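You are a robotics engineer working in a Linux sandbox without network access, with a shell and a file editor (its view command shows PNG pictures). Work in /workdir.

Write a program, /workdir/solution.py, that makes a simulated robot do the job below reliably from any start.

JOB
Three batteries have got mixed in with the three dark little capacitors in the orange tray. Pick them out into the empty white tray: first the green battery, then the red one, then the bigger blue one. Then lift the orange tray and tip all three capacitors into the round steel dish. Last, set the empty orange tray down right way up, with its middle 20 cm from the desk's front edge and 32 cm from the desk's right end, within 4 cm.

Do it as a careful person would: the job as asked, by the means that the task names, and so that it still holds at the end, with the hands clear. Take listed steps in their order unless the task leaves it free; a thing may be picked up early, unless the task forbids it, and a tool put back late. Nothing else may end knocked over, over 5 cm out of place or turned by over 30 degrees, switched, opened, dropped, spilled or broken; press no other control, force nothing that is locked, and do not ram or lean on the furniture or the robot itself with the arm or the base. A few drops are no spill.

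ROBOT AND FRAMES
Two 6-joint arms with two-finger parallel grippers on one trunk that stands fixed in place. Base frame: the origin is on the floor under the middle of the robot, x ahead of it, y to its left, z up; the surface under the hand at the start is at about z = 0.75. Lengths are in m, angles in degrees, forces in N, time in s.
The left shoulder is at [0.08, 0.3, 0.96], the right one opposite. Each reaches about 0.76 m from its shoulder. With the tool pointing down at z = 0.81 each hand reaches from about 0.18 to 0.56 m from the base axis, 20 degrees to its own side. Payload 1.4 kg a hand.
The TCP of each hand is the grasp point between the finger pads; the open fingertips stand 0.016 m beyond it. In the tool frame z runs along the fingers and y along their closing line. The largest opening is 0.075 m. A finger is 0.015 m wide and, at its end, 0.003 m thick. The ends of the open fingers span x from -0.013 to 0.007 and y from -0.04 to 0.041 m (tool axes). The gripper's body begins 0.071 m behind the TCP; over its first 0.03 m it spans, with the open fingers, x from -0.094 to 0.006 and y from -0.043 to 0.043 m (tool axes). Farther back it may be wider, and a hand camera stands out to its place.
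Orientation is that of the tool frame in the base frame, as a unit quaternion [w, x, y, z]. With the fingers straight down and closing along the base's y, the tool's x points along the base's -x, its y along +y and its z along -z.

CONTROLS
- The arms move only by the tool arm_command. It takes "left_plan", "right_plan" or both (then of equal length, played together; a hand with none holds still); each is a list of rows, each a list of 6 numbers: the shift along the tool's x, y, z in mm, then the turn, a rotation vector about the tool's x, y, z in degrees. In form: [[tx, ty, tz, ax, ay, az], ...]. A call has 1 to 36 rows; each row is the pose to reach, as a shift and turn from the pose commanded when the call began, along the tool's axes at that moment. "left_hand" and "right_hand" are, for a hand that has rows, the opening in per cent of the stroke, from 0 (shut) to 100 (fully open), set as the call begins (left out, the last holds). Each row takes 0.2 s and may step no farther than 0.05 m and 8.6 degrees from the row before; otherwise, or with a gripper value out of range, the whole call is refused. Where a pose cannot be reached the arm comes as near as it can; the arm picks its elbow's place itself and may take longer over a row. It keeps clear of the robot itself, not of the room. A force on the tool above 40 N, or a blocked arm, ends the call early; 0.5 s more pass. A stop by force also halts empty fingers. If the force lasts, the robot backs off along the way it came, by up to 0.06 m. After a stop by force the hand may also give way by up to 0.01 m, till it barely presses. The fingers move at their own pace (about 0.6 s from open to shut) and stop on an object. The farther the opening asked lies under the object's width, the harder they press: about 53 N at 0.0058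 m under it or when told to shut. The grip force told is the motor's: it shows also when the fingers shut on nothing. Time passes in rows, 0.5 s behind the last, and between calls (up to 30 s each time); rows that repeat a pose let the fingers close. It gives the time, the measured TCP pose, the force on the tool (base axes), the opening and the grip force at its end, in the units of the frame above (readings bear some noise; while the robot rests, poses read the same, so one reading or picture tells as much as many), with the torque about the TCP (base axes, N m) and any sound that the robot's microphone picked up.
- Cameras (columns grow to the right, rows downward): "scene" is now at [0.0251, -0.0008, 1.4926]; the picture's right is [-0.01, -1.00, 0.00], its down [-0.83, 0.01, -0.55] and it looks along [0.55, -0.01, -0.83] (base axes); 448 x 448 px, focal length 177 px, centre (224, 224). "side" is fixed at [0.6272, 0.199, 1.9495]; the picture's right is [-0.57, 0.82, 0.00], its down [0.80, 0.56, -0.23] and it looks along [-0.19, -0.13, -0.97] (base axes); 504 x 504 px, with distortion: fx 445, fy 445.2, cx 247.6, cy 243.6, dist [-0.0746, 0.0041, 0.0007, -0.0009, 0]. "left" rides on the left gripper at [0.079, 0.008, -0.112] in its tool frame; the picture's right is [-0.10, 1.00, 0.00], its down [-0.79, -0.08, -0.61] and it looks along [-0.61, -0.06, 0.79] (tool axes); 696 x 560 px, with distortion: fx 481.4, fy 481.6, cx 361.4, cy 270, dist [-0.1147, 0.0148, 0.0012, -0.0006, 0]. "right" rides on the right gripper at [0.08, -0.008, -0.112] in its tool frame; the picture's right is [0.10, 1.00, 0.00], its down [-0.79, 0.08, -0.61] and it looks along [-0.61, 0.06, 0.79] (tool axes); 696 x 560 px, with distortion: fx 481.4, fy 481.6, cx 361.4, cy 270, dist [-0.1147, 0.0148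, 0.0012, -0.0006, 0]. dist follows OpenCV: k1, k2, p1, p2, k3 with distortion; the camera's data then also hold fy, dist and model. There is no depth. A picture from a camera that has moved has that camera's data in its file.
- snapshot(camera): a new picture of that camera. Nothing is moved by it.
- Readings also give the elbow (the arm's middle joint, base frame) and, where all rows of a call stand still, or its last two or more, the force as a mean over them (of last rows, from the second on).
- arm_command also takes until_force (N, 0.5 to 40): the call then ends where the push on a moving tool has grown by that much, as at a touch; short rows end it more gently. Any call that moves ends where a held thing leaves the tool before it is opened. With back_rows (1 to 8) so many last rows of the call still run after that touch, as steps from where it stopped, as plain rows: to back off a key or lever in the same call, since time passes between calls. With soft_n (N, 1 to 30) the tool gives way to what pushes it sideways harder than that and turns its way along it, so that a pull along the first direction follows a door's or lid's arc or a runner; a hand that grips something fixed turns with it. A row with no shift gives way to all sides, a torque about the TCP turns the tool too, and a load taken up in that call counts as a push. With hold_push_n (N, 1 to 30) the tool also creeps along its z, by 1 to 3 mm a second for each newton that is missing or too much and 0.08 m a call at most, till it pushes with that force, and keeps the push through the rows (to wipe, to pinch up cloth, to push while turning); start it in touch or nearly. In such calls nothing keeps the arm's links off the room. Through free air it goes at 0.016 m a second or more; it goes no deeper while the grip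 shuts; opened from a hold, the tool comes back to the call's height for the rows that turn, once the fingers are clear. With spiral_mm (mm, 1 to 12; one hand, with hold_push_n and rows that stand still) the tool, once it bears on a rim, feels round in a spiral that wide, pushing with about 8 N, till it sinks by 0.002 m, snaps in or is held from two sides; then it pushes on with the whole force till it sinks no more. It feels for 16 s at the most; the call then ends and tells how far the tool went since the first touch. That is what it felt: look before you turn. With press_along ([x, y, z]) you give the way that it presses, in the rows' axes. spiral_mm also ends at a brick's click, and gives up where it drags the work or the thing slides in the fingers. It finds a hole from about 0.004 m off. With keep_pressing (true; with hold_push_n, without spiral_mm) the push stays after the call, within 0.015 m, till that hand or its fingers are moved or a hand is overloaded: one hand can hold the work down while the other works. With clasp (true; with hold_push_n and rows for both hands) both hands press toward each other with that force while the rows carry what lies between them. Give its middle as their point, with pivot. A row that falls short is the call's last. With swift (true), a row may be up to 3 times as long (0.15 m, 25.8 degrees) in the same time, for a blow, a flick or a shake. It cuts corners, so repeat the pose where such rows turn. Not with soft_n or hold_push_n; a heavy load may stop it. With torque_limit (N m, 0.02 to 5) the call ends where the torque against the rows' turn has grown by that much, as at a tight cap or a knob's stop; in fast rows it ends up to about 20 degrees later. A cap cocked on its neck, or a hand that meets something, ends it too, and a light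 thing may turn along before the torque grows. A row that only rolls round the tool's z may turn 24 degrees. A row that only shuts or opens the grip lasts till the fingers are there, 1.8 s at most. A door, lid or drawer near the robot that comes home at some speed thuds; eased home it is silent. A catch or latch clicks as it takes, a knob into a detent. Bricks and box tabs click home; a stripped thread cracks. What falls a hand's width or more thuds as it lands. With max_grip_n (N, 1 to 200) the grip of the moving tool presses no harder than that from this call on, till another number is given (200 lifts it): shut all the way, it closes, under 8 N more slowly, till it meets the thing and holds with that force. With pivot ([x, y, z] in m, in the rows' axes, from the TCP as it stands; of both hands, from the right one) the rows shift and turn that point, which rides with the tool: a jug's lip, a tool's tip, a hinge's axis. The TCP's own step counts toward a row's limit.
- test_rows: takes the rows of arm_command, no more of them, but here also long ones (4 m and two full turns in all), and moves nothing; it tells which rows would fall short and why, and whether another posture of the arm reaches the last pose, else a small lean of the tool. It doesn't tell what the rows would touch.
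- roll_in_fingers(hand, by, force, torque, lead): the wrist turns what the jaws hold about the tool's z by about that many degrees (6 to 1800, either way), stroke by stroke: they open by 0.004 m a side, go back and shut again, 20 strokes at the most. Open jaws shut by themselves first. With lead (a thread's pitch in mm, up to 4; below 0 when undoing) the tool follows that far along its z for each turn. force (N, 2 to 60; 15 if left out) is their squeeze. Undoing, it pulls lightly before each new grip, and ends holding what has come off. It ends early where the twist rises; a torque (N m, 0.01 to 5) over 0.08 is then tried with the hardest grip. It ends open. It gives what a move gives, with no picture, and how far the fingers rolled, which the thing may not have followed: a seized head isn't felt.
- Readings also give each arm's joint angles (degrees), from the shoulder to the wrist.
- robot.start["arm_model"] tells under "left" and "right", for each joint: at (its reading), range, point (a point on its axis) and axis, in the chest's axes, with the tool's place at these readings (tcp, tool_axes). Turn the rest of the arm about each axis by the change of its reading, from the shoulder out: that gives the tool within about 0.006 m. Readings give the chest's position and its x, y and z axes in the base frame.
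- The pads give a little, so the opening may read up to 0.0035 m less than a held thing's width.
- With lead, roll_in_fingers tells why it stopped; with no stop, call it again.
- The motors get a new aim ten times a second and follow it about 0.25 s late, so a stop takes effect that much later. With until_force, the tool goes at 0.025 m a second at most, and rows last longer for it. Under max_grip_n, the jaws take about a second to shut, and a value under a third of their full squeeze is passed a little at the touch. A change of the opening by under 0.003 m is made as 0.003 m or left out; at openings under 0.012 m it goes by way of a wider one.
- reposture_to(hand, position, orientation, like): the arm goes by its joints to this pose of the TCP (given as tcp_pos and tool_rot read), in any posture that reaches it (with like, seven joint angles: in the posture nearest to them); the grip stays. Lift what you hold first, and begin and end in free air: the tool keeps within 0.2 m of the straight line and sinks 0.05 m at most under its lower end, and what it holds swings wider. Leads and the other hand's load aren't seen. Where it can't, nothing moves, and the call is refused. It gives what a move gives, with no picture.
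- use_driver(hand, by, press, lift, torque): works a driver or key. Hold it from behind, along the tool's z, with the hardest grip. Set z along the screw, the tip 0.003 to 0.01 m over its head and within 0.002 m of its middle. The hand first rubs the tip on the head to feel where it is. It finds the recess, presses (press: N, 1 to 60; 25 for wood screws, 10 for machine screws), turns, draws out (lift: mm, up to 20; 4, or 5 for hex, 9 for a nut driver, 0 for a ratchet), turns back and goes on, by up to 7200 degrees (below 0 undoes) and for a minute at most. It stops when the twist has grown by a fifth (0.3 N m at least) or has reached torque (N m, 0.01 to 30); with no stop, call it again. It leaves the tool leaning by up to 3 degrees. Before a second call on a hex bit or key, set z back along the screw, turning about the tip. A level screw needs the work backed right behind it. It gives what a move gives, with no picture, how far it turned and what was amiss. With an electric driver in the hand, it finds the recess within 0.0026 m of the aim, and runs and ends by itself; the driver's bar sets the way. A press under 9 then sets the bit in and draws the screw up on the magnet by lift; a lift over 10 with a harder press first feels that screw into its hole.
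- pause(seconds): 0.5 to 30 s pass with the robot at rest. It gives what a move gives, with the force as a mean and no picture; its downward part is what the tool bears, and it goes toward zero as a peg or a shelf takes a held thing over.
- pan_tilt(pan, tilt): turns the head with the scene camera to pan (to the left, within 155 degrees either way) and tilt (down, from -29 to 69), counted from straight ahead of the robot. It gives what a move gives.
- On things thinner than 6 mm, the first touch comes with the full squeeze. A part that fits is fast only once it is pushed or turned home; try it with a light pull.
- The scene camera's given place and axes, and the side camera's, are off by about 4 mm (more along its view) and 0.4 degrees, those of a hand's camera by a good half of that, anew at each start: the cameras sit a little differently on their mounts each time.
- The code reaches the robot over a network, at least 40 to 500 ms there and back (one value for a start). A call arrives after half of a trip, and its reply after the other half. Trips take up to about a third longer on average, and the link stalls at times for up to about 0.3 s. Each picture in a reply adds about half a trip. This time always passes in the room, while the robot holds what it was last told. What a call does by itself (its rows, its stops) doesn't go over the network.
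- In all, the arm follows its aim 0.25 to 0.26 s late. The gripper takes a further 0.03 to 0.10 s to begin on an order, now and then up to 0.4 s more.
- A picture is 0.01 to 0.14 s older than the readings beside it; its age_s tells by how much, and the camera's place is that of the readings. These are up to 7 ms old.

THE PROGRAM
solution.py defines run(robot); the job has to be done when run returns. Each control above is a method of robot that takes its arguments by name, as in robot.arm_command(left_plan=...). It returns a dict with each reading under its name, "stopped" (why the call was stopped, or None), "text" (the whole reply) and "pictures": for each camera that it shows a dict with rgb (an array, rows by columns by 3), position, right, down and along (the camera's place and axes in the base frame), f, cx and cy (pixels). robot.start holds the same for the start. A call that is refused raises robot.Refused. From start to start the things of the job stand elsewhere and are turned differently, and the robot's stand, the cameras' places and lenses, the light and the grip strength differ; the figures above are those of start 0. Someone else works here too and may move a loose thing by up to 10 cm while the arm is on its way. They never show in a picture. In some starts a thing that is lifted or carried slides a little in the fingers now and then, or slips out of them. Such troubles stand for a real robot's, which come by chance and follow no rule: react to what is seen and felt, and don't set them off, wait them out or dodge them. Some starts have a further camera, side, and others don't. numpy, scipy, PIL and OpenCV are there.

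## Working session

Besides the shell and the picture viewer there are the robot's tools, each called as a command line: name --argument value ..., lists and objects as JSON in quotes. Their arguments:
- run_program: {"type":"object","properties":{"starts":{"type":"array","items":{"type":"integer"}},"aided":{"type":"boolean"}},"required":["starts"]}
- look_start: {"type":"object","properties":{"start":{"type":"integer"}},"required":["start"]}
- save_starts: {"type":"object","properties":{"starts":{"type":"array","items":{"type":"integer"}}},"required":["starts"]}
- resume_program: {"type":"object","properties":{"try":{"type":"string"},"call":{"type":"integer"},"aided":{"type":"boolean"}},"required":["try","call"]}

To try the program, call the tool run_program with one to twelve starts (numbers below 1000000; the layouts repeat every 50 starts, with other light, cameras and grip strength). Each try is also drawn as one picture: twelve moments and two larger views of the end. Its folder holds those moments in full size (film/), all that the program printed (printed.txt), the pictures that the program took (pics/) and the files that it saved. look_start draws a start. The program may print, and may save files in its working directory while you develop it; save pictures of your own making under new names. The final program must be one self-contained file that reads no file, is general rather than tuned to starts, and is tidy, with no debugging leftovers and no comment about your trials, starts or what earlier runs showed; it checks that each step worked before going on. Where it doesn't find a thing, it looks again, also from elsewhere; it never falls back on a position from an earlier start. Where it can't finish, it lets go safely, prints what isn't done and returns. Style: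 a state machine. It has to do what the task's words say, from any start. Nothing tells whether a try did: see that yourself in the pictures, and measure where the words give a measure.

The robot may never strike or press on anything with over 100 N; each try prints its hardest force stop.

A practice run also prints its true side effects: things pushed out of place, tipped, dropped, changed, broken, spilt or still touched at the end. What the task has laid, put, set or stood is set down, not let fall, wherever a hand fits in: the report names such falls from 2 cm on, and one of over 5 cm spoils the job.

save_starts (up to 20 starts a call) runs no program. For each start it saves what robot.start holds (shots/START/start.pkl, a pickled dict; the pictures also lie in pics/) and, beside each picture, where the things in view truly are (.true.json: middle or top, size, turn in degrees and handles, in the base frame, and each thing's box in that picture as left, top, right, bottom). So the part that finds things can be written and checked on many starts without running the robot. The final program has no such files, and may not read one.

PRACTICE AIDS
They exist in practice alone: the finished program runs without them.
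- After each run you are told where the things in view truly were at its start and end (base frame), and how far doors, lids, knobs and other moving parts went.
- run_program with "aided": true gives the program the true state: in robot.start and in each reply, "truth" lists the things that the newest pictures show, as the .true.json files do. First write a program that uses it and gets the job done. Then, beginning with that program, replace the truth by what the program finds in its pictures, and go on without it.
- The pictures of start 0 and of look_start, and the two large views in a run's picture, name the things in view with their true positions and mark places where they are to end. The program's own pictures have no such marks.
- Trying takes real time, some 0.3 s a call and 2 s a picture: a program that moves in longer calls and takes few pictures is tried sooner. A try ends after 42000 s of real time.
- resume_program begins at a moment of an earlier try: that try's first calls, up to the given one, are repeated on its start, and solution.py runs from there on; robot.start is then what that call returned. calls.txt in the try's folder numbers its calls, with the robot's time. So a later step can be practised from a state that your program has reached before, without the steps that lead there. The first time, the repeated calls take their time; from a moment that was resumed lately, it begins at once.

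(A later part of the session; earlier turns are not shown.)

```bash
cd /workdir && cat src/p1* src/p2*
```

```text
"""Sort three batteries out of the orange tray, tip its capacitors into the steel dish, put the tray away.

The head camera finds the desk and gives rough places. Close up, the known shapes of the trays and of the
dish are fitted to the hand camera's picture, which also tells how far the hand is off its readings.
The left hand moves the batteries. The tray goes to whichever hand can tip it, or put it away, more easily.
Capacitors that miss the dish are put back into the tray and tipped again.
Lengths are in metres, angles in degrees, poses are 4 x 4 matrices.
"""
import copy
import itertools
from dataclasses import dataclass
from functools import partial

import cv2
import numpy as np
from scipy import ndimage
from scipy.optimize import least_squares
from scipy.spatial import cKDTree
from scipy.spatial.transform import Rotation

DESK_Z = 0.75
WORK_DEPTH, WORK_WIDTH = 0.31, 0.60  # loose things are looked for so far from the desk's edge and to either side
GOAL_FROM_FRONT, GOAL_FROM_RIGHT = 0.20, 0.32


class Trouble(Exception):
    """A step cannot be done."""


class Bump(Trouble):
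    """An arm has met something on its way."""


# ---------------------------------------------------------------- geometry

inv = np.linalg.inv
norm = np.linalg.norm


def turn(vector):
    """The rotation matrix of a rotation vector in degrees."""
    return cv2.Rodrigues(np.radians(np.asarray(vector, float)))[0]


def turn_vector(matrix):
    return Rotation.from_matrix(matrix[:3, :3]).as_rotvec(degrees=True)


def pose(position=(0, 0, 0), rotation=None):
    result = np.eye(4)
    result[:3, 3] = position
    if rotation is not None:
        result[:3, :3] = rotation
    return result


def on_desk(x, y, yaw):
    return pose((x, y, DESK_Z), turn((0, 0, yaw)))


def hand_pose(position, yaw, lean):
    """Fingers down and leaning towards yaw; at yaw 0 they close along y and the camera is behind them."""
    return pose(position, turn((0, 0, yaw)) @ turn((0, 180 - lean, 0)))


def shifted(frame, x=0.0, y=0.0, z=0.0):
    return pose((x, y, z)) @ frame


def apply(frame, points):
    return np.asarray(points) @ frame[:3, :3].T + frame[:3, 3]


def yaw_of(frame):
    return bearing(frame[:3, 0])


def bearing(vector):
    return np.degrees(np.arctan2(vector[1], vector[0]))


def heading(yaw):
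    return np.array([np.cos(np.radians(yaw)), np.sin(np.radians(yaw)), 0.0])


def wrap(angle, period=360.0):
    return (angle + period / 2) % period - period / 2


def between(start, end, step, sweep):
    """Poses along the straight way from start to end, no farther apart than step and sweep."""
    shift = end[:3, 3] - start[:3, 3]
    spin = turn_vector(start[:3, :3].T @ end[:3, :3])
    count = max(1, int(np.ceil(max(norm(shift) / step, norm(spin) / sweep))))
    return [pose(start[:3, 3] + shift * part, start[:3, :3] @ turn(spin * part))
            for part in np.arange(1, count + 1) / count]


def same_pose(one, other, shift, angle):
    miss = inv(one) @ other
    return norm(miss[:3, 3]) < shift and norm(turn_vector(miss)) < angle


def along_sides(corners):
    """Points close together along the sides of a polygon."""
    return np.vstack([np.linspace(start, end, int(norm(end - start) / 0.003) + 1, endpoint=False)
                      for start, end in zip(corners, np.roll(corners, -1, 0))])


def rectangle(half_x, half_y):
    return along_sides(np.array([(1, 1, 0), (-1, 1, 0), (-1, -1, 0), (1, -1, 0)]) * (half_x, half_y, 0))


@dataclass(frozen=True)
class Vessel:
    """A tray or dish: a rounded rectangle with a wall. Its frame lies on the desk under its middle."""
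    name: str
    half_x: float
    half_y: float
    height: float
    corner: float
    fading: tuple  # between these heights its outer wall changes from the desk's mirrored colour to its own

    def ring(self, z, inset=0.0):
        angles = np.radians(np.linspace(0, 90, 4 if self.corner < 0.02 else 9))
        points = []
        for quarter, (sx, sy) in enumerate(((1, 1), (-1, 1), (-1, -1), (1, -1))):
            for angle in angles[:-1 if self.corner == self.half_x else None] + quarter * np.pi / 2:
                points.append((sx * (self.half_x - self.corner) + (self.corner - inset) * np.cos(angle),
                               sy * (self.half_y - self.corner) + (self.corner - inset) * np.sin(angle), z))
        return np.array(points)

    def gap(self, points):
        """How far points of its own frame lie outside its wall, seen from above; negative inside."""
        over = np.abs(np.asarray(points)[..., :2]) - (self.half_x - self.corner, self.half_y - self.corner)
        return norm(np.maximum(over, 0), axis=-1) + np.minimum(over.max(-1), 0) - self.corner


ORANGE = Vessel("orange tray", 0.055, 0.080, 0.020, 0.008, (0.001, 0.002))
WHITE = Vessel("white tray", 0.065, 0.075, 0.016, 0.008, (0.004, 0.014))
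DISH = Vessel("steel dish", 0.075, 0.075, 0.042, 0.075, (0.040, 0.041))
TRAY_FLOOR, TRAY_WALL = 0.004, 0.003


@dataclass(frozen=True)
class Part:
    """A small cylinder that lies on its side, and the tray that it is to be put in."""
    name: str
    length: float
    diameter: float
    widths: tuple  # the least and the most that it measures between the fingers
    home: Vessel

    @property
    def outline(self):
        return rectangle(self.length / 2 + 0.003, self.diameter / 2)

    def fits(self, opening):
        """Whether shut fingers that stand so far apart can be holding it, and it alone."""
        return self.widths[0] - 0.0037 < opening < self.widths[1] + 0.0004


GREEN = Part("green battery", 0.044, 0.0105, (0.0105, 0.0105), WHITE)
RED = Part("red battery", 0.044, 0.0105, (0.0105, 0.0105), WHITE)
BLUE = Part("blue battery", 0.050, 0.0145, (0.0145, 0.0145), WHITE)
CAPACITOR = Part("spilt capacitor", 0.022, 0.012, (0.007, 0.024), ORANGE)
BATTERIES = (GREEN, RED, BLUE)


# ---------------------------------------------------------------- pictures

WOOD_TONE = (0.11, -0.3)
FINGER_PARTS = (  # convex parts of a finger in the tool frame, y counted outward from its pad
    np.array([(0.006, 0, 0.0145), (0.006, 0.003, 0.0145), (0.007, 0.006, -0.009), (0.007, 0, -0.009),
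              (-0.005, 0, 0.0145), (-0.025, 0, -0.009)]),
    np.array([(0.007, 0, -0.008), (0.007, 0.006, -0.008), (0.012, 0.024, -0.058), (0.012, 0.024, -0.072),
              (-0.025, 0, -0.008), (-0.085, 0, -0.071), (-0.020, 0.024, -0.080)]))
GRIPPER_FACE = np.array([(x, y, z) for y in np.linspace(-0.06, 0.06, 7) for x, z in ((-0.015, -0.068), (0.006, -0.1))])


class View:
    """A picture with its camera, and its colours measured against the desk's wood, which has about the given tone."""

    def __init__(self, picture, tone, tool=None, opening=0.0, mount=(0, 0, 0)):
        self.rgb = np.asarray(picture["rgb"])
        self.focal = picture["f"]
        self.matrix = np.array([[picture["f"], 0, picture["cx"]],
                                [0, picture.get("fy", picture["f"]), picture["cy"]], [0, 0, 1]], float)
        self.matrix[:2, 2] -= 0.5  # from pixel corners to pixel centres
        self.dist = np.array(picture.get("dist", np.zeros(5)), float)
        axes = np.array([picture["right"], picture["down"], picture["along"]], float).T
        self.camera = pose(picture["position"], Rotation.from_matrix(axes).as_matrix())
        self.tool = tool
        if tool is not None:
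            self.camera[:3, 3] += tool[:3, :3] @ mount
        self.free = np.ones(self.rgb.shape[:2], bool) if tool is None else ~self.gripper_mask(opening)

        image = cv2.GaussianBlur(self.rgb.astype(np.float32), (0, 0), 0.4 if tool is None else 1.0)
        logs = np.log(image + 4)
        red, blue = logs[..., 0] - logs[..., 1], logs[..., 2] - logs[..., 1]
        self.glare = image[..., 0] > 247
        wood = (image[..., 1] > (120 if tool is None else 70)) & ~self.glare & self.free
        wood &= (abs(red - tone[0]) < 0.16) & (abs(blue - tone[1]) < 0.13)
        tones = [np.median(v[wood]) for v in (red, blue, image[..., 1])] if wood.sum() > 300 else (*tone, 160)
        self.tone = tones[:2]
        self.red, self.blue, self.light = red - tones[0], blue - tones[1], image[..., 1] / tones[2]
        self.wood = self.free & (self.light > 0.17) & (abs(self.red) < 0.2) & (abs(self.blue + 0.03) < 0.2)

    def gripper_mask(self, opening):
        parts = [(part + (0, opening / 2, 0)) * (1, side, 1) for part in FINGER_PARTS for side in (1, -1)]
        mask = np.zeros(self.rgb.shape[:2], np.uint8)
        for part in parts + [GRIPPER_FACE]:
            cv2.fillConvexPoly(mask, cv2.convexHull(self.project(apply(self.tool, part)).astype(np.int32)), 1)
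        return grown(mask, 10)

    def project(self, points):
        local = apply(inv(self.camera), points)
        flat = local[..., :2] / np.maximum(local[..., 2:], 1e-3)
        square = np.minimum((flat ** 2).sum(-1, keepdims=True), 1.5)
        flat = flat * (1 + self.dist[0] * square + self.dist[1] * square ** 2)
        return np.clip(flat * self.matrix.diagonal()[:2] + self.matrix[:2, 2], -2e4, 2e4)

    def rays(self, pixels):
        flat = cv2.undistortPoints(np.asarray(pixels, float).reshape(-1, 1, 2), self.matrix, self.dist)[:, 0]
        rays = np.c_[flat, np.ones(len(flat))] @ self.camera[:3, :3].T
        return rays / norm(rays, axis=1, keepdims=True)

    def on_plane(self, pixels, frame, z):
        """Where the pixels' rays meet the height z of a frame, in that frame."""
        eye = apply(inv(frame), self.camera[:3, 3])
        rays = self.rays(pixels) @ frame[:3, :3]
        return eye + rays * ((z - eye[2]) / np.minimum(rays[:, 2:], -1e-3))

    def sample(self, image, pixels):
        """The image's values at the pixels; 0 outside the picture."""
        pixels = np.asarray(pixels)
        return ndimage.map_coordinates(image, (pixels[..., 1], pixels[..., 0]), order=0, mode="constant")

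    def region(self, points):
        """The mask of the convex hull of points in space."""
        mask = np.zeros(self.free.shape, np.uint8)
        cv2.fillConvexPoly(mask, cv2.convexHull(self.project(points).round().astype(np.int32)), 1)
        return mask > 0

    def colour_of(self, vessel):
        if vessel is ORANGE:
            return self.free & (self.red > 0.22) & (self.blue < 0.25) & (self.light > 0.04)
        grey = self.free & (self.blue < 0.5) & (abs(self.red + 0.1) < 0.17)
        if vessel is WHITE:
            return grey & (self.blue > 0.13) & (self.light > 0.17) & ~self.glare
        grey &= self.blue > 0.17
        if self.tool is None:
            washed_out_wood = self.glare & (self.rgb[..., 2] < 245) & (self.blue < 0.24)
            grey = (grey & ~washed_out_wood) | (self.free & (self.light < 0.5) & (self.red < 0.1) & (self.blue > 0.06))
        return grey & (self.light > 0.05)


def disc(radius):
    return cv2.getStructuringElement(cv2.MORPH_ELLIPSE, (2 * radius + 1, 2 * radius + 1))


def grown(mask, radius):
    return cv2.dilate(mask.astype(np.uint8), disc(radius)) > 0


def opened(mask, radius):
    return cv2.morphologyEx(mask.astype(np.uint8), cv2.MORPH_OPEN, disc(radius)) > 0


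def blobs(mask, least):
    """The masks of the connected parts with at least so many pixels, largest first."""
    count, labels, stats, _ = cv2.connectedComponentsWithStats(mask.astype(np.uint8), connectivity=4)
    order = sorted(range(1, count), key=lambda label: -stats[label, cv2.CC_STAT_AREA])
    return [labels == label for label in order if stats[label, cv2.CC_STAT_AREA] >= least]


def pixels_of(mask, most=2000):
    pixels = np.argwhere(mask)[:, ::-1].astype(float)
    return pixels[::1 + len(pixels) // most]


def find_wood_tone(picture):
    """The wood's red and blue under a camera's colour cast: the commonest wood-like colour on the desk ahead."""
    view = View(picture, WOOD_TONE)
    pixels = pixels_of((view.rgb[..., 1] > 100) & (view.rgb.max(2) < 247), 30000)
    pixels = pixels[(abs(view.on_plane(pixels, np.eye(4), DESK_Z)[:, :2] - (0.65, 0)) < (0.22, 0.42)).all(1)]
    seen = np.c_[view.sample(view.red, pixels), view.sample(view.blue, pixels)] + view.tone - WOOD_TONE
    casts = np.arange(-30, 31) / 100
    counts = np.histogramdd(seen, len(casts), [(-0.305, 0.305)] * 2)[0]
    likelihood = ndimage.gaussian_filter(counts + 1e-3, 2) / (0.04 + casts[:, None] ** 2 + casts ** 2)
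    return casts[list(np.unravel_index(likelihood.argmax(), counts.shape))] + WOOD_TONE


def find_mount(view, opening):
    """How far the fingertips show the camera to be off its mount (tool axes); nothing if they do not show clearly."""
    image = np.log(cv2.GaussianBlur(view.rgb.astype(np.float32), (0, 0), 1.0) + 10)
    edges = np.tanh(norm(np.gradient(image, axis=(0, 1)), axis=(0, 3)) / 0.15).astype(np.float32)
    tips, seen, contrasts = [], [], []
    for side in (1, -1):
        finger = [apply(view.tool, (part + (0, opening / 2, 0)) * (1, side, 1)) for part in FINGER_PARTS]
        tips.append(finger[0][:2].mean(0))
        pixel = view.project(tips[-1])
        left, top = (pixel - (60, 45)).astype(int)
        window = np.s_[top:top + 120, left:left + 120]
        shape = np.any([view.region(part)[window] for part in finger], axis=0).astype(np.float32)
        outline = norm(np.gradient(cv2.GaussianBlur(shape, (0, 0), 1.0)), axis=0)[25:95, 25:95]
        _, contrast, _, shift = cv2.minMaxLoc(cv2.matchTemplate(edges[window], outline / outline.sum(), cv2.TM_CCOEFF))
        seen.append(pixel + shift - 25)
        contrasts.append(contrast)
    error = least_squares(lambda trial: (view.project(tips - trial) - seen).ravel(), np.zeros(3), x_scale=1e-3).x
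    return error @ view.tool[:3, :3] if min(contrasts) > 0.25 and norm(error) < 0.012 else np.zeros(3)


def outline_of(view, blob, background):
    """The points of a convex thing's outline that have the background behind them."""
    contour = max(cv2.findContours(blob.astype(np.uint8), cv2.RETR_EXTERNAL, cv2.CHAIN_APPROX_NONE)[0], key=len)
    points = contour[:, 0].astype(float)
    along = np.roll(points, -3, 0) - np.roll(points, 3, 0)
    outward = along[:, ::-1] * (-1, 1) / np.maximum(norm(along, axis=1, keepdims=True), 1e-6)
    reach = 2 if view.tool is None else 4
    keep = view.sample(background & ~blob, points + reach * outward) & view.sample(view.free, points + 2 * outward)
    hull = cv2.convexHull(contour)
    keep &= np.array([cv2.pointPolygonTest(hull, tuple(point), True) < 6 for point in points])
    points = (points + 0.5 * outward)[keep]
    return points[::1 + len(points) // 250]


# ---------------------------------------------------------------- finding the trays and the dish

@dataclass
class Sighting:
    """A vessel in one view. drift takes poses on the level desk to what the arm's readings call them."""
    level: np.ndarray
    drift: np.ndarray
    errors: np.ndarray
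    score: float
    doubt: float

    @property
    def frame(self):
        return self.drift @ self.level


def drift_about(point, tilt_x, tilt_y, rise):
    rotation = turn((tilt_x, tilt_y, 0))
    return pose(point - rotation @ point + (0, 0, rise), rotation)


def silhouette_points(vessel, bottom):
    return np.vstack([vessel.ring(bottom), vessel.ring(vessel.height - 0.0008)])


def off_silhouette(points, frame, eye, rays):
    """The angle by which each ray passes outside the silhouette of a convex shape."""
    eye, rays = apply(inv(frame), eye), rays @ frame[:3, :3]
    spokes = points - eye
    flat = spokes[:, :2] / np.maximum(-spokes[:, 2:], 1e-3)
    hull = spokes[cv2.convexHull(flat.astype(np.float32), returnPoints=False)[:, 0]]
    normals = np.cross(hull, np.roll(hull, -1, 0))
    normals /= np.maximum(norm(normals, axis=1, keepdims=True), 1e-12)
    return (rays @ normals.T).max(1)


def softened(misses, softness):
    """Residuals that give little weight to outliers."""
    return np.sign(misses) * softness * np.sqrt(np.log1p((misses / softness) ** 2))


def fit_vessel(view, vessel, blob, last, expected):
    """Fits the vessel's place and the hand's tilt and height errors (expected beforehand) to a blob's outline."""
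    outline = outline_of(view, blob, view.wood)
    if len(outline) < 25:
        return None
    rays, eye = view.rays(outline), view.camera[:3, 3]
    widest, narrowest = (silhouette_points(vessel, bottom) for bottom in vessel.fading)
    by_hand = view.tool is not None
    pivot = view.tool[:3, 3] if by_hand else eye
    spread = np.array((1.5, 1.5, 0.004) if by_hand else (0.01, 0.01, 1e-4))
    flat = view.on_plane(pixels_of(blob), drift_about(pivot, *expected), DESK_Z + vessel.height / 2)[:, :2]
    (x, y), _, yaw = cv2.minAreaRect(flat.astype(np.float32))
    noise = 1.5 if by_hand else 0.9
    weight = min(1.0, np.sqrt(40 / len(rays)))

    def misses(values):
        frame = drift_about(pivot, *values[3:]) @ on_desk(*values[:3])
        outside, inside = (off_silhouette(points, frame, eye, rays) for points in (widest, narrowest))
        return (np.maximum(outside, 0) + np.minimum(inside, 0) + 0.05 * (outside + inside)) * view.focal / noise

    def residuals(values, softness):
        return np.r_[weight * softened(misses(values), softness), (values[3:] - expected) / spread,
                     (values[:3] - (x, y, yaw)) / (0.2, 0.2, 1000)]

    def solve(values, softness):
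        return least_squares(residuals, values, args=(softness,), x_scale=(0.01, 0.01, 3, 2, 2, 0.005),
                             method="lm", max_nfev=150, xtol=1e-4, ftol=1e-4)

    def cost(result):
        turned = last is not None and vessel is not DISH and abs(wrap(result.x[2] - yaw_of(last), 180)) > 45
        return result.cost + 4 * turned

    guesses = [(x, y, yaw + extra) for extra in ((0,) if vessel is DISH else (0, 90))]
    guesses += [] if last is None else [(*last[:2, 3], yaw_of(last))]
    best = min((solve(solve(np.r_[guess, expected], 8.0).x, 1.0) for guess in guesses), key=cost)
    level, drift = on_desk(*best.x[:3]), drift_about(pivot, *best.x[3:])
    shape = view.region(apply(drift @ level, narrowest)) & view.free
    filled = ndimage.binary_fill_holes(blob)
    score = min((abs(misses(best.x)) < 2.5).mean(), (shape & filled).sum() / max(shape.sum(), 1))
    if (abs(best.x[3:] - expected) > (7, 7, 0.02)).any():
        score = 0.0
    variance = inv(best.jac.T @ best.jac + 1e-9 * np.eye(6)).diagonal()
    return Sighting(level, drift, best.x[3:], score, np.sqrt(variance[0] + variance[1]))


def find_vessel(view, vessel, last=None, expected=(0.0, 0.0, 0.0)):
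    """The best sighting of the vessel on the desk, if there is one; last is where it was seen before."""
    expected = np.asarray(expected, float)
    mask = opened(view.colour_of(vessel), 1)
    area = 4 * vessel.half_x * vessel.half_y
    found = []
    for blob in blobs(mask, 150 if view.tool is None else 2500):
        flat = view.on_plane(pixels_of(blob), np.eye(4), DESK_Z + vessel.height)[:, :2]
        if not 0.25 * area < cv2.contourArea(cv2.convexHull(flat.astype(np.float32))) < 3 * area:
            continue
        if abs(flat[:, 1].mean()) > WORK_WIDTH if last is None else norm(flat.mean(0) - last[:2, 3]) > 0.16:
            continue
        dim, bright = np.percentile(view.light[blob], (15, 85))
        if view.tool is None and vessel is not ORANGE and (bright > 1.8 * dim) != (vessel is DISH):
            continue
        sighting = fit_vessel(view, vessel, blob, last, expected)
        if sighting and sighting.score > 0.6 and sighting.doubt < 0.012:
            found.append(sighting)
    return max(found, key=lambda sighting: sighting.score, default=None)


def fit_loose_tray(view, guess, axes, spread):
    """The orange tray's pose, about spread off a guess in some axes, and the share of its outline that fits."""
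    masks = blobs(opened(view.colour_of(ORANGE), 1), 10000)
    outline = outline_of(view, masks[0], view.free) if masks else []
    if len(outline) < 25:
        return guess, 0.0
    rays, points = view.rays(outline), silhouette_points(ORANGE, ORANGE.fading[0])

    def tray(values):
        return axes @ pose(values[:3] * spread[:3], turn(values[3:] * spread[3:])) @ inv(axes) @ guess

    def misses(values):
        return off_silhouette(points, tray(values), view.camera[:3, 3], rays) * view.focal / 1.5

    values = np.zeros(6)
    for softness in (30.0, 6.0, 1.0):
        values = least_squares(lambda trial: np.r_[0.4 * softened(misses(trial), softness), trial], values,
                               method="lm", max_nfev=200, diff_step=1e-4).x
    dbg("   held", (abs(misses(values)) < 3).mean().round(2), values[:3] * spread[:3] * 1e3, values[3:] * spread[3:])  #D
    return tray(values), (abs(misses(values)) < 3).mean()


def find_held_tray(view, hold):
    """The tool's pose in the frame of the orange tray that it pinches, or None; hold is what it was before."""
    between_pads = (0.01, 0.003, 0.006, 2.0, 12.0, 2.0)
    tray, share = fit_loose_tray(view, view.tool @ inv(hold), view.tool, between_pads)
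    return inv(tray) @ view.tool if share > 0.55 else None


def is_level(frame):
    return frame[2, 2] > np.cos(np.radians(8)) and frame[2, 3] < DESK_Z + 0.015


def find_leaning_tray(view, last, errors):
    """A sighting of the orange tray if it rests on something, as it may after a fall; else None."""
    drift = drift_about(view.tool[:3, 3], *errors)
    for tilt in ((0, 0, 0), (15, 0, 0), (-15, 0, 0), (0, 15, 0), (0, -15, 0)):
        guess = drift @ last @ pose(rotation=turn(tilt))
        tray, share = fit_loose_tray(view, guess, guess, (0.03, 0.03, 0.02, 15, 15, 15))
        frame = inv(drift) @ tray
        if share > 0.9 and apply(frame, ORANGE.ring(0))[:, 2].min() > DESK_Z - 0.02:
            return None if is_level(frame) else Sighting(frame, drift, errors, share, 0.0)
    return None
```

```bash
cd /workdir && cat src/p3* src/p6*
```

```text
# ---------------------------------------------------------------- finding the small things and the desk

PATCH = np.stack(np.meshgrid(np.arange(-45, 46), np.arange(-45, 46), 0, indexing="ij"), -1)[:, :, 0] / 1000


def part_colour(view, part):
    if part is GREEN:
        mask = (view.red < -0.3) & (view.blue < 0.25)
    elif part is RED:
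        mask = (view.red > 0.45) & (view.red + view.blue > 0.68) & (abs(view.blue - 0.1) < 0.3)
    elif part is BLUE:
        mask = (view.blue > 0.55) & (view.red < 0.1)
    else:
        around = cv2.morphologyEx(view.light, cv2.MORPH_CLOSE, np.ones((61, 61), np.uint8))
        return opened(~view.wood | (view.light < 0.42 * around), 2)
    return opened(mask & (view.light > 0.05), 1)


def bare_floor(view, vessel):
    """Where the picture has the colour of a vessel's floor, or of the desk and the trays on it."""
    if vessel is None:
        return view.wood | view.colour_of(ORANGE) | view.colour_of(WHITE)
    return view.red - view.blue > 0.1 if vessel is ORANGE else view.colour_of(vessel)


def match_cylinder(evidence, part):
    """The level pose in a patch, with x along the part, at which the part covers the most evidence."""
    def match(yaw):
        along, across, _ = np.moveaxis(PATCH[15:-15, 15:-15] @ turn((0, 0, yaw)), -1, 0)
        shape = np.maximum(1 - (across / (0.65 * part.diameter)) ** 2, 0)
        shape *= np.clip((part.length / 2 - abs(along)) * 1000, 0, 1)
        scores = cv2.filter2D(evidence, -1, shape / shape.sum(), borderType=cv2.BORDER_CONSTANT)
        return scores.max(), yaw, scores.argmax()

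    rough = max(match(yaw) for yaw in range(0, 180, 10))[1]
    _, yaw, cell = max(match(yaw) for yaw in range(rough - 6, rough + 7))
    return pose(PATCH.reshape(-1, 3)[cell], turn((0, 0, yaw)))


def edge_direction(view, mask):
    """The level bearing that most edges in a mask run along; on a lying cylinder, that of its axis."""
    down, right = (slope[mask] for slope in np.gradient(np.log(view.light + 0.05)))
    across = np.angle((np.hypot(down, right) * np.exp(2j * np.arctan2(down, right))).sum()) / 2
    middle = pixels_of(mask).mean(0)
    start, end = view.on_plane([middle, middle + (-np.sin(across), np.cos(across))], np.eye(4), DESK_Z)
    return bearing(end - start)


def find_part(view, part, drift, room, astray):
    """The level frame under the lying part, with x along it, or None. If astray, it may also lie on the desk."""
    own = part_colour(view, part) & view.free
    own = cv2.morphologyEx(own.astype(np.uint8), cv2.MORPH_CLOSE, disc(5)) > 0
    others = np.any([part_colour(view, other) for other in BATTERIES], axis=0)
    found = []
    for blob in blobs(grown(own, 4), 250):
        place = view.on_plane(pixels_of(blob), drift, DESK_Z + 0.008).mean(0)
        holder, floor = room.holder_of(place), room.floor_at(place)
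        in_tray = holder in (ORANGE, WHITE) and part is not CAPACITOR
        if not in_tray and not (astray and room.is_bare(place) and norm(place - view.camera[:3, 3]) < 0.4):
            continue
        place[2] = floor + 0.7 * part.widths[0]
        pixels = view.project(apply(drift, PATCH + place))
        coloured = view.sample(own & blob, pixels)
        bare = view.sample(bare_floor(view, holder) | others, pixels)
        if part is CAPACITOR and coloured.any():  # these differ in size, so that no one shape fits them
            frame = pose(PATCH[coloured].mean(0), turn((0, 0, edge_direction(view, blob & view.free))))
        else:
            frame = match_cylinder(np.where(coloured, 2.0, (0.4 - bare) * view.sample(view.free, pixels)), part)
        along, across, _ = np.moveaxis(abs(apply(inv(frame), PATCH)), -1, 0)
        inside = (along < part.length / 2) & (across < part.diameter / 2)
        around = (along > part.length / 2 + 0.008) | (across > part.diameter / 2 + 0.005)
        near = (along < part.length / 2 + 0.016) & (across < part.diameter / 2 + 0.013)
        score = (coloured[inside].sum() - 2 * coloured[around].sum()) / inside.sum()
        if score > 0.3 and (in_tray or bare[around & near].mean() > 0.82):
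            rank = -norm((place - view.tool[:3, 3])[:2]) if part is CAPACITOR else in_tray + score
            found.append((rank, shifted(frame, *place[:2], floor)))
    return max(found, key=lambda entry: entry[0])[1] if found else None


def shows_in_hand(view, part, hold):
    """Whether the part's colour shows where the fingers should be holding it."""
    body = np.vstack([part.outline + (0, 0, z) for z in (0, part.diameter)])
    place = view.region(apply(view.tool @ inv(hold), body))
    dbg("   in hand", part_colour(view, part)[place].mean().round(2))  #D
    return part_colour(view, part)[place].mean() > 0.015


def tray_contents(view, sighting):
    """Points on whatever lies in the orange tray."""
    opening = view.region(apply(sighting.frame, ORANGE.ring(ORANGE.height, 0.002)))
    things = opened(opening & view.free & (~bare_floor(view, ORANGE) | part_colour(view, RED)), 1)
    if not things.any():
        return np.empty((0, 3))
    return apply(sighting.level, view.on_plane(pixels_of(things), sighting.frame, TRAY_FLOOR + 0.007))


def area_of(points):
    """How many square millimetres some points cover, seen from above."""
    return len(np.unique((points[:, :2] * 1000).round(), axis=0))


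MAP_X, MAP_Y, MAP_CELL = 0.1, -0.9, 0.004
MAP_POINTS = np.stack(np.meshgrid(MAP_X + MAP_CELL * np.arange(280), MAP_Y + MAP_CELL * np.arange(450), DESK_Z,
                                  indexing="ij"), -1)[:, :, 0]


def from_above(view, image):
    """An image of the view, spread out over the map of the desk's plane."""
    pixels = view.project(MAP_POINTS).astype(np.float32)
    return cv2.remap(image.astype(np.float32), pixels[..., 0], pixels[..., 1], cv2.INTER_LINEAR)


def straightest_line(along, across, slopes):
    """The slope and offset of the line that most of the points lie on, and how many do."""
    def support(slope):
        offsets = across - slope * along
        close = abs(offsets[:, None] - offsets) < 0.005
        best = close[close.sum(1).argmax()]
        return best.sum(), -offsets[best].std(), slope, offsets[best].mean()
    count, _, slope, offset = max(support(slope) for slope in slopes)
    return slope, offset, count


def find_desk(view):
    """The frame at the desk's front right corner: x goes inward, y along the front edge. Or None."""
    bright = (from_above(view, view.light) > 0.6) & (from_above(view, view.wood | view.glare) > 0.5)
    tops = blobs(opened(bright, 1), 10000)
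    if not tops:
        return None
    top = tops[0]
    columns = np.flatnonzero(top.sum(0) > 20)[15:200]
    front = MAP_X + MAP_CELL * (top[:, columns].argmax(0) - 0.5)
    slope, offset, on_front = straightest_line(MAP_Y + MAP_CELL * columns, front, np.arange(-0.4, 0.4, 0.005))
    frame = on_desk(offset, 0, -np.degrees(np.arctan(slope)))
    rows = np.flatnonzero(top.sum(1) > 20)[5:130]
    ends = apply(inv(frame), MAP_POINTS[rows, top[rows].argmax(1)])
    ends = ends[ends[:, 1] < np.percentile(ends[:, 1], 10) + 0.015]
    if on_front < 50 or len(ends) < 30:
        return None
    return frame @ pose((0, np.median(ends[:, 1]) - MAP_CELL / 2, 0))


def distance_to_tower(view, desk):
    """A map of the distance to the big dark box at the back of the desk, less a margin for the camera's errors."""
    depth, along, _ = np.moveaxis(apply(inv(desk), MAP_POINTS), -1, 0)
    light = np.where((depth > 0.2) & (depth < 0.5) & (along > 0.1) & (along < 1.2), from_above(view, view.light), 1)
    whole, darkest = (blobs(opened(light < limit, 12), 1) for limit in (0.38, 0.28))
    if not whole:
        return np.ones(depth.shape)
    face = (darkest or whole)[0]
    front = np.median(np.where(face, depth, 1).min(0)[face.any(0)])
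    return beside_and_over(along[whole[0]].min() - 0.009 - along, front - 0.012 - depth) - 0.018


def beside_and_over(beside, over):
    """The distance from a box, given the distances from two of its faces; negative inside."""
    return np.hypot(np.maximum(beside, 0), np.maximum(over, 0)) + np.minimum(np.maximum(beside, over), 0)


class Room:
    """What is known of the desk and of what stands on it."""
    CLUTTER_HEIGHT, CLUTTER_MARGIN = 0.03, 0.015
    TRUNK_FRONT = 0.08

    def __init__(self, view, desk):
        self.desk = desk
        self.places = {}     # the best known frame of each vessel that stands on the desk
        self.from_head = {}  # its frame as the head camera last saw it
        self.update(view)
        behind = apply(inv(desk), MAP_POINTS)[..., 0] > 0.24
        taken = behind & (from_above(view, view.wood & (view.light > 0.45) | view.glare) < 0.5)
        taken &= from_above(view, grown(self.covered(view), 3)) < 0.5
        self.to_clutter = ndimage.distance_transform_edt(~opened(taken, 1)) * MAP_CELL - self.CLUTTER_MARGIN
        self.to_tower = distance_to_tower(view, desk)

    def note(self, view, vessel, last=None):
        """Notes where the head camera sees a vessel. Tells whether it does."""
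        view.free &= view.region(apply(self.desk, list(itertools.product((0.006, 0.5), (0, 1.3), (0,)))))
        sighting = find_vessel(view, vessel, last)
        if sighting is None or self.depth(sighting.level[:3, 3]) > WORK_DEPTH + 0.05 * (vessel in self.from_head):
            return False
        self.from_head[vessel] = sighting.level
        if vessel not in self.places or norm((sighting.level - self.places[vessel])[:2, 3]) > 0.025:
            self.places[vessel] = sighting.level
        return True

    def update(self, view):
        """Tells whether the head camera sees all the vessels."""
        return all([self.note(view, vessel) for vessel in (ORANGE, WHITE, DISH)])

    def covered(self, view):
        """The part of a head camera's picture that the vessels cover."""
        mask = np.zeros_like(view.free)
        for vessel, frame in self.from_head.items():
            mask |= view.region(apply(frame, np.vstack([vessel.ring(0), vessel.ring(vessel.height)])))
        return mask

    def desk_in_dish(self, view):
        """The share of the dish's known place in which the head camera sees bare desk."""
        inside = view.region(apply(self.places[DISH], DISH.ring(DISH.height, 0.012)))
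        desk = view.wood & (view.light > 0.5) & (view.blue < 0.1) & (view.red < 0.1)
        dbg("   dish wood", opened(desk, 1)[inside].mean().round(3))  #D
        return opened(desk, 1)[inside].mean()

    def specks(self, view):
        """The places of small dark things that the head camera sees on the open desk, the largest first."""
        around = cv2.morphologyEx(view.light, cv2.MORPH_CLOSE, disc(3))
        mask = (around > 0.6) & (view.light < 0.8 * around) & ~grown(self.covered(view), 2)
        places = [view.on_plane(pixels_of(blob), np.eye(4), DESK_Z).mean(0) for blob in blobs(mask, 1)]
        return [place for place in places
                if self.is_bare(place) and self.depth(place) > 0.01 and abs(place[1]) < WORK_WIDTH - 0.1]

    @property
    def goal(self):
        return self.desk @ pose((GOAL_FROM_FRONT, GOAL_FROM_RIGHT, 0))

    def without(self, vessel):
        room = copy.copy(self)
        room.places = {other: frame for other, frame in self.places.items() if other is not vessel}
        return room

    def sparing(self, places):
        """The room with a patch of the desk kept free round each of the places."""
        room = copy.copy(self)
        room.places = {**self.places, **{Vessel(f"patch {count}", 0.03, 0.03, 0.012, 0.03, ()): on_desk(*place[:2], 0)
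                                         for count, place in enumerate(places)}}
        return room

    def depth(self, place):
        """How far a place is from the desk's front edge; infinite if it is off the desk's working part."""
        depth, along, _ = apply(inv(self.desk), place)
        return depth if depth > 0 and 0.1 < along < 1.25 else np.inf

    def holder_of(self, place):
        """The vessel that a place lies in, or None."""
        for vessel, frame in self.places.items():
            if vessel.gap(apply(inv(frame), (place[0], place[1], DESK_Z))) < 0:
                return vessel
        return None

    def is_bare(self, place):
        """Whether a place is on the desk's working part, clear of what is known to stand there."""
        clearance = self.clearance(np.array([(*place[:2], DESK_Z)]), desk=False)[0]
        return self.depth(place) < WORK_DEPTH and abs(place[1]) < WORK_WIDTH and clearance > 0

    def walls(self):
        """Points along the vessels' walls; the dish's high wall needs a wider berth."""
        return np.vstack([apply(frame, along_sides(vessel.ring(0, inset))) for vessel, frame in self.places.items()
                          for inset in ((-0.008,) if vessel is DISH else (0, TRAY_WALL))])

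    def floor_at(self, place):
        return DESK_Z + (TRAY_FLOOR if self.holder_of(place) else 0.0)

    def clearance(self, points, ignore=(), desk=True):
        """The distance of points from the desk and the things on it."""
        height = points[..., 2] - DESK_Z
        cells = np.moveaxis((points[..., :2] - (MAP_X, MAP_Y)) / MAP_CELL, -1, 0)
        to_tower, to_clutter = (ndimage.map_coordinates(distances, cells, order=0, mode="nearest")
                                for distances in (self.to_tower, self.to_clutter))
        gaps = [points[..., 0] - self.TRUNK_FRONT, to_tower, beside_and_over(to_clutter, height - self.CLUTTER_HEIGHT)]
        if desk:
            gaps.append(beside_and_over(-apply(inv(self.desk), points)[..., 0], height))
        for vessel, frame in self.places.items():
            if vessel not in ignore:
                local = apply(inv(frame), points)
                gaps.append(beside_and_over(vessel.gap(local), local[..., 2] - vessel.height))
        return np.min(gaps, axis=0)


# ---------------------------------------------------------------- driving an arm

class Arm:
    """Moves one arm. aim is the pose last commanded; the soft joints leave the tool a little off it."""
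    STROKE, SHUT, MOST_ROWS = 0.075, 0.0006, 36

    def __init__(self, robot, side):
        self.robot, self.side, self.reply = robot, side, robot.start
        self.linkage = Linkage(robot.start, side)
        self.aim = self.tool
        self.errors = np.zeros(3)  # the hand's tilt and height errors in the last good sighting
        self.tone = find_wood_tone(robot.start["pictures"][side])
        self.mount = find_mount(View(robot.start["pictures"][side], self.tone, self.tool, self.opening), self.opening)
        outward = 1 if side == "left" else -1
        self.rest = hand_pose((0.22, 0.46 * outward, 0.94), 40 * outward, 0)

    @property
    def tool(self):
        w, x, y, z = self.reply[self.side + "_tool_rot"]
        return pose(self.reply[self.side + "_tcp_pos"], Rotation.from_quat((x, y, z, w)).as_matrix())

    @property
    def opening(self):
        return self.reply[self.side + "_grip_width"]

    @property
    def lag(self):
        """How far the tool is above its aim."""
        return self.tool[2, 3] - self.aim[2, 3]

    @property
    def drift(self):
        return drift_about(self.tool[:3, 3], *self.errors)

    def look(self):
        picture = self.robot.snapshot(camera=self.side)["pictures"][self.side]
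        return View(picture, self.tone, self.tool, self.opening, self.mount)

    def command(self, poses, opening=None):
        """One call, with a pose to each row."""
        steps = [inv(self.aim) @ tool for tool in poses]
        order = {self.side + "_plan": [np.r_[1000 * step[:3, 3], turn_vector(step)].tolist() for step in steps]}
        if opening is not None:
            order[self.side + "_hand"] = float(np.clip(100 * opening / self.STROKE, 0, 100))
        stay_apart = opening is None and self.opening > self.SHUT
        self.reply = self.robot.arm_command(**order)
        self.aim = poses[-1]
        dbg_move(self, len(poses))  #D
        if self.reply["stopped"] or "out of reach" in self.reply["text"]:
            self.aim = self.tool  # the next rows count from where the tool has got to
        if self.reply["stopped"]:
            kind = Trouble if "left the tool" in self.reply["stopped"] else Bump
            raise kind(f"the {self.side} arm was {self.reply['stopped']}")
        if stay_apart and self.opening < self.SHUT:
            raise Trouble(f"the {self.side} hand has lost what it held")

    def follow(self, poses, opening=None):
        """Goes through poses, and back the way it came if something holds it back."""
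        for first in range(0, len(poses), self.MOST_ROWS):
            start, part = self.aim, poses[first:first + self.MOST_ROWS]
            self.command(part, opening)
            if norm((self.tool - self.aim)[:2, 3]) > 0.03 or not same_pose(self.aim, self.tool, 0.05, 15):
                self.command([*part[-2::-1], start])
                raise Bump(f"the {self.side} arm was held back")

    def move(self, *targets, step=0.03, sweep=6.5, opening=None):
        """Goes straight from target to target and comes to rest."""
        self.follow(paced([self.aim, *targets], step, sweep) + [targets[-1]], opening)

    def set_fingers(self, opening):
        self.follow([self.aim] * 4, opening)

    def rise(self, height):
        self.move(self.linkage.raised(self.aim, height), step=0.015)

    def corrected(self, target, height):
        """The aim, at a height over a target, that puts the tool over it if the arm goes on trailing as it does."""
        aside = (target + self.aim - self.tool)[:2, 3]
        return pose((*aside, target[2, 3] + height), self.aim[:3, :3] @ self.tool[:3, :3].T @ target[:3, :3])

    def touch_down(self, target, tolerance=0.004, opening=None):
        """Comes straight down on a level pose, bears on it lightly and eases off. Tells how far above it is."""
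        target = self.drift @ target
        self.move(shifted(target, z=max(self.aim[2, 3] - target[2, 3], 0.02)), shifted(target, z=0.015),
                  step=0.008, opening=opening)
        for _ in range(6):
            if norm((self.tool - target)[:2, 3]) < tolerance:
                break
            self.move(self.corrected(target, 0.015))
        trailing = np.clip(self.lag, 0.005, 0.009)
        aim = self.corrected(target, -trailing)
        for depth in (0.005, 0.010, 0.015):
            self.move(shifted(aim, z=-depth), step=0.006)
            if self.lag > trailing + 0.003:
                break
        height = self.tool[2, 3] - target[2, 3]
        dbg("   miss", (self.tool - target)[:3, 3] * 1e3)  #D
        self.follow([shifted(self.aim, z=self.lag + 0.002)] * 2)
        return height

    def come_free(self):
        """Lifts the fingertips just off what they stand on, so that they do not drag it as they shut."""
        height = self.tool[2, 3] + 0.001
        while self.tool[2, 3] < height and self.lag > -0.02:
            self.follow([shifted(self.aim, z=0.002)] * 2)

    def travel(self, room, target, load=TIP_BALLS, wanted=0.045, **options):
        """Goes to a level pose clear of everything; load is balls that cover what is at the fingers."""
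        rise, balls = self.errors[2], np.vstack([HAND_BALLS, load])
        route = plan_route(self.linkage, room, shifted(self.aim, z=-rise), target, balls, wanted)
        if route is None:
            raise Trouble(f"the {self.side} arm finds no clear way")
        try:
            self.move(*shifted(route, z=rise), **options)
        except Bump:
            room.to_tower -= 0.015
            raise

    def park(self, room):
        if room is None:
            self.move(self.rest)
        elif not same_pose(self.aim, self.rest, 0.03, 5):
            self.travel(room, self.rest, step=0.04)

    def easiest(self, room, tools, costs):
        """The most comfortable of some tool poses, each less its cost and the turn that it takes to get there."""
        tools = np.array(tools)
        comfort = ease(self.linkage, room, tools)
        if comfort.max() < 0.1:
            raise Trouble(f"the {self.side} arm cannot get there")
        turns = np.degrees(Rotation.from_matrix(self.aim[:3, :3].T @ tools[:, :3, :3]).magnitude())
        return tools[np.where(comfort < 0.1, -np.inf, np.minimum(comfort, 1) - costs - turns / 500).argmax()]

    def look_at(self, room, place, yaw=None, lean=15, distance=1.0, opening=STROKE):
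        """Takes a picture with a place of the desk just beyond the fingers."""
        yaw = bearing(place - self.linkage.foot) / 2 if yaw is None else yaw
        choices = np.array(list(itertools.product(np.arange(-90, 91, 15), range(-30, 41, 10))))
        tools = [hand_pose(place, yaw + swerve, slope) @ pose(np.array((0.035 - slope / 3000, 0, -0.13)) * distance)
                 for swerve, slope in choices]
        costs = abs(choices[:, 0]) / 200 + abs(choices[:, 1] - lean) / 60
        self.travel(room, self.easiest(room, tools, costs), opening=opening)
        return self.look()
```

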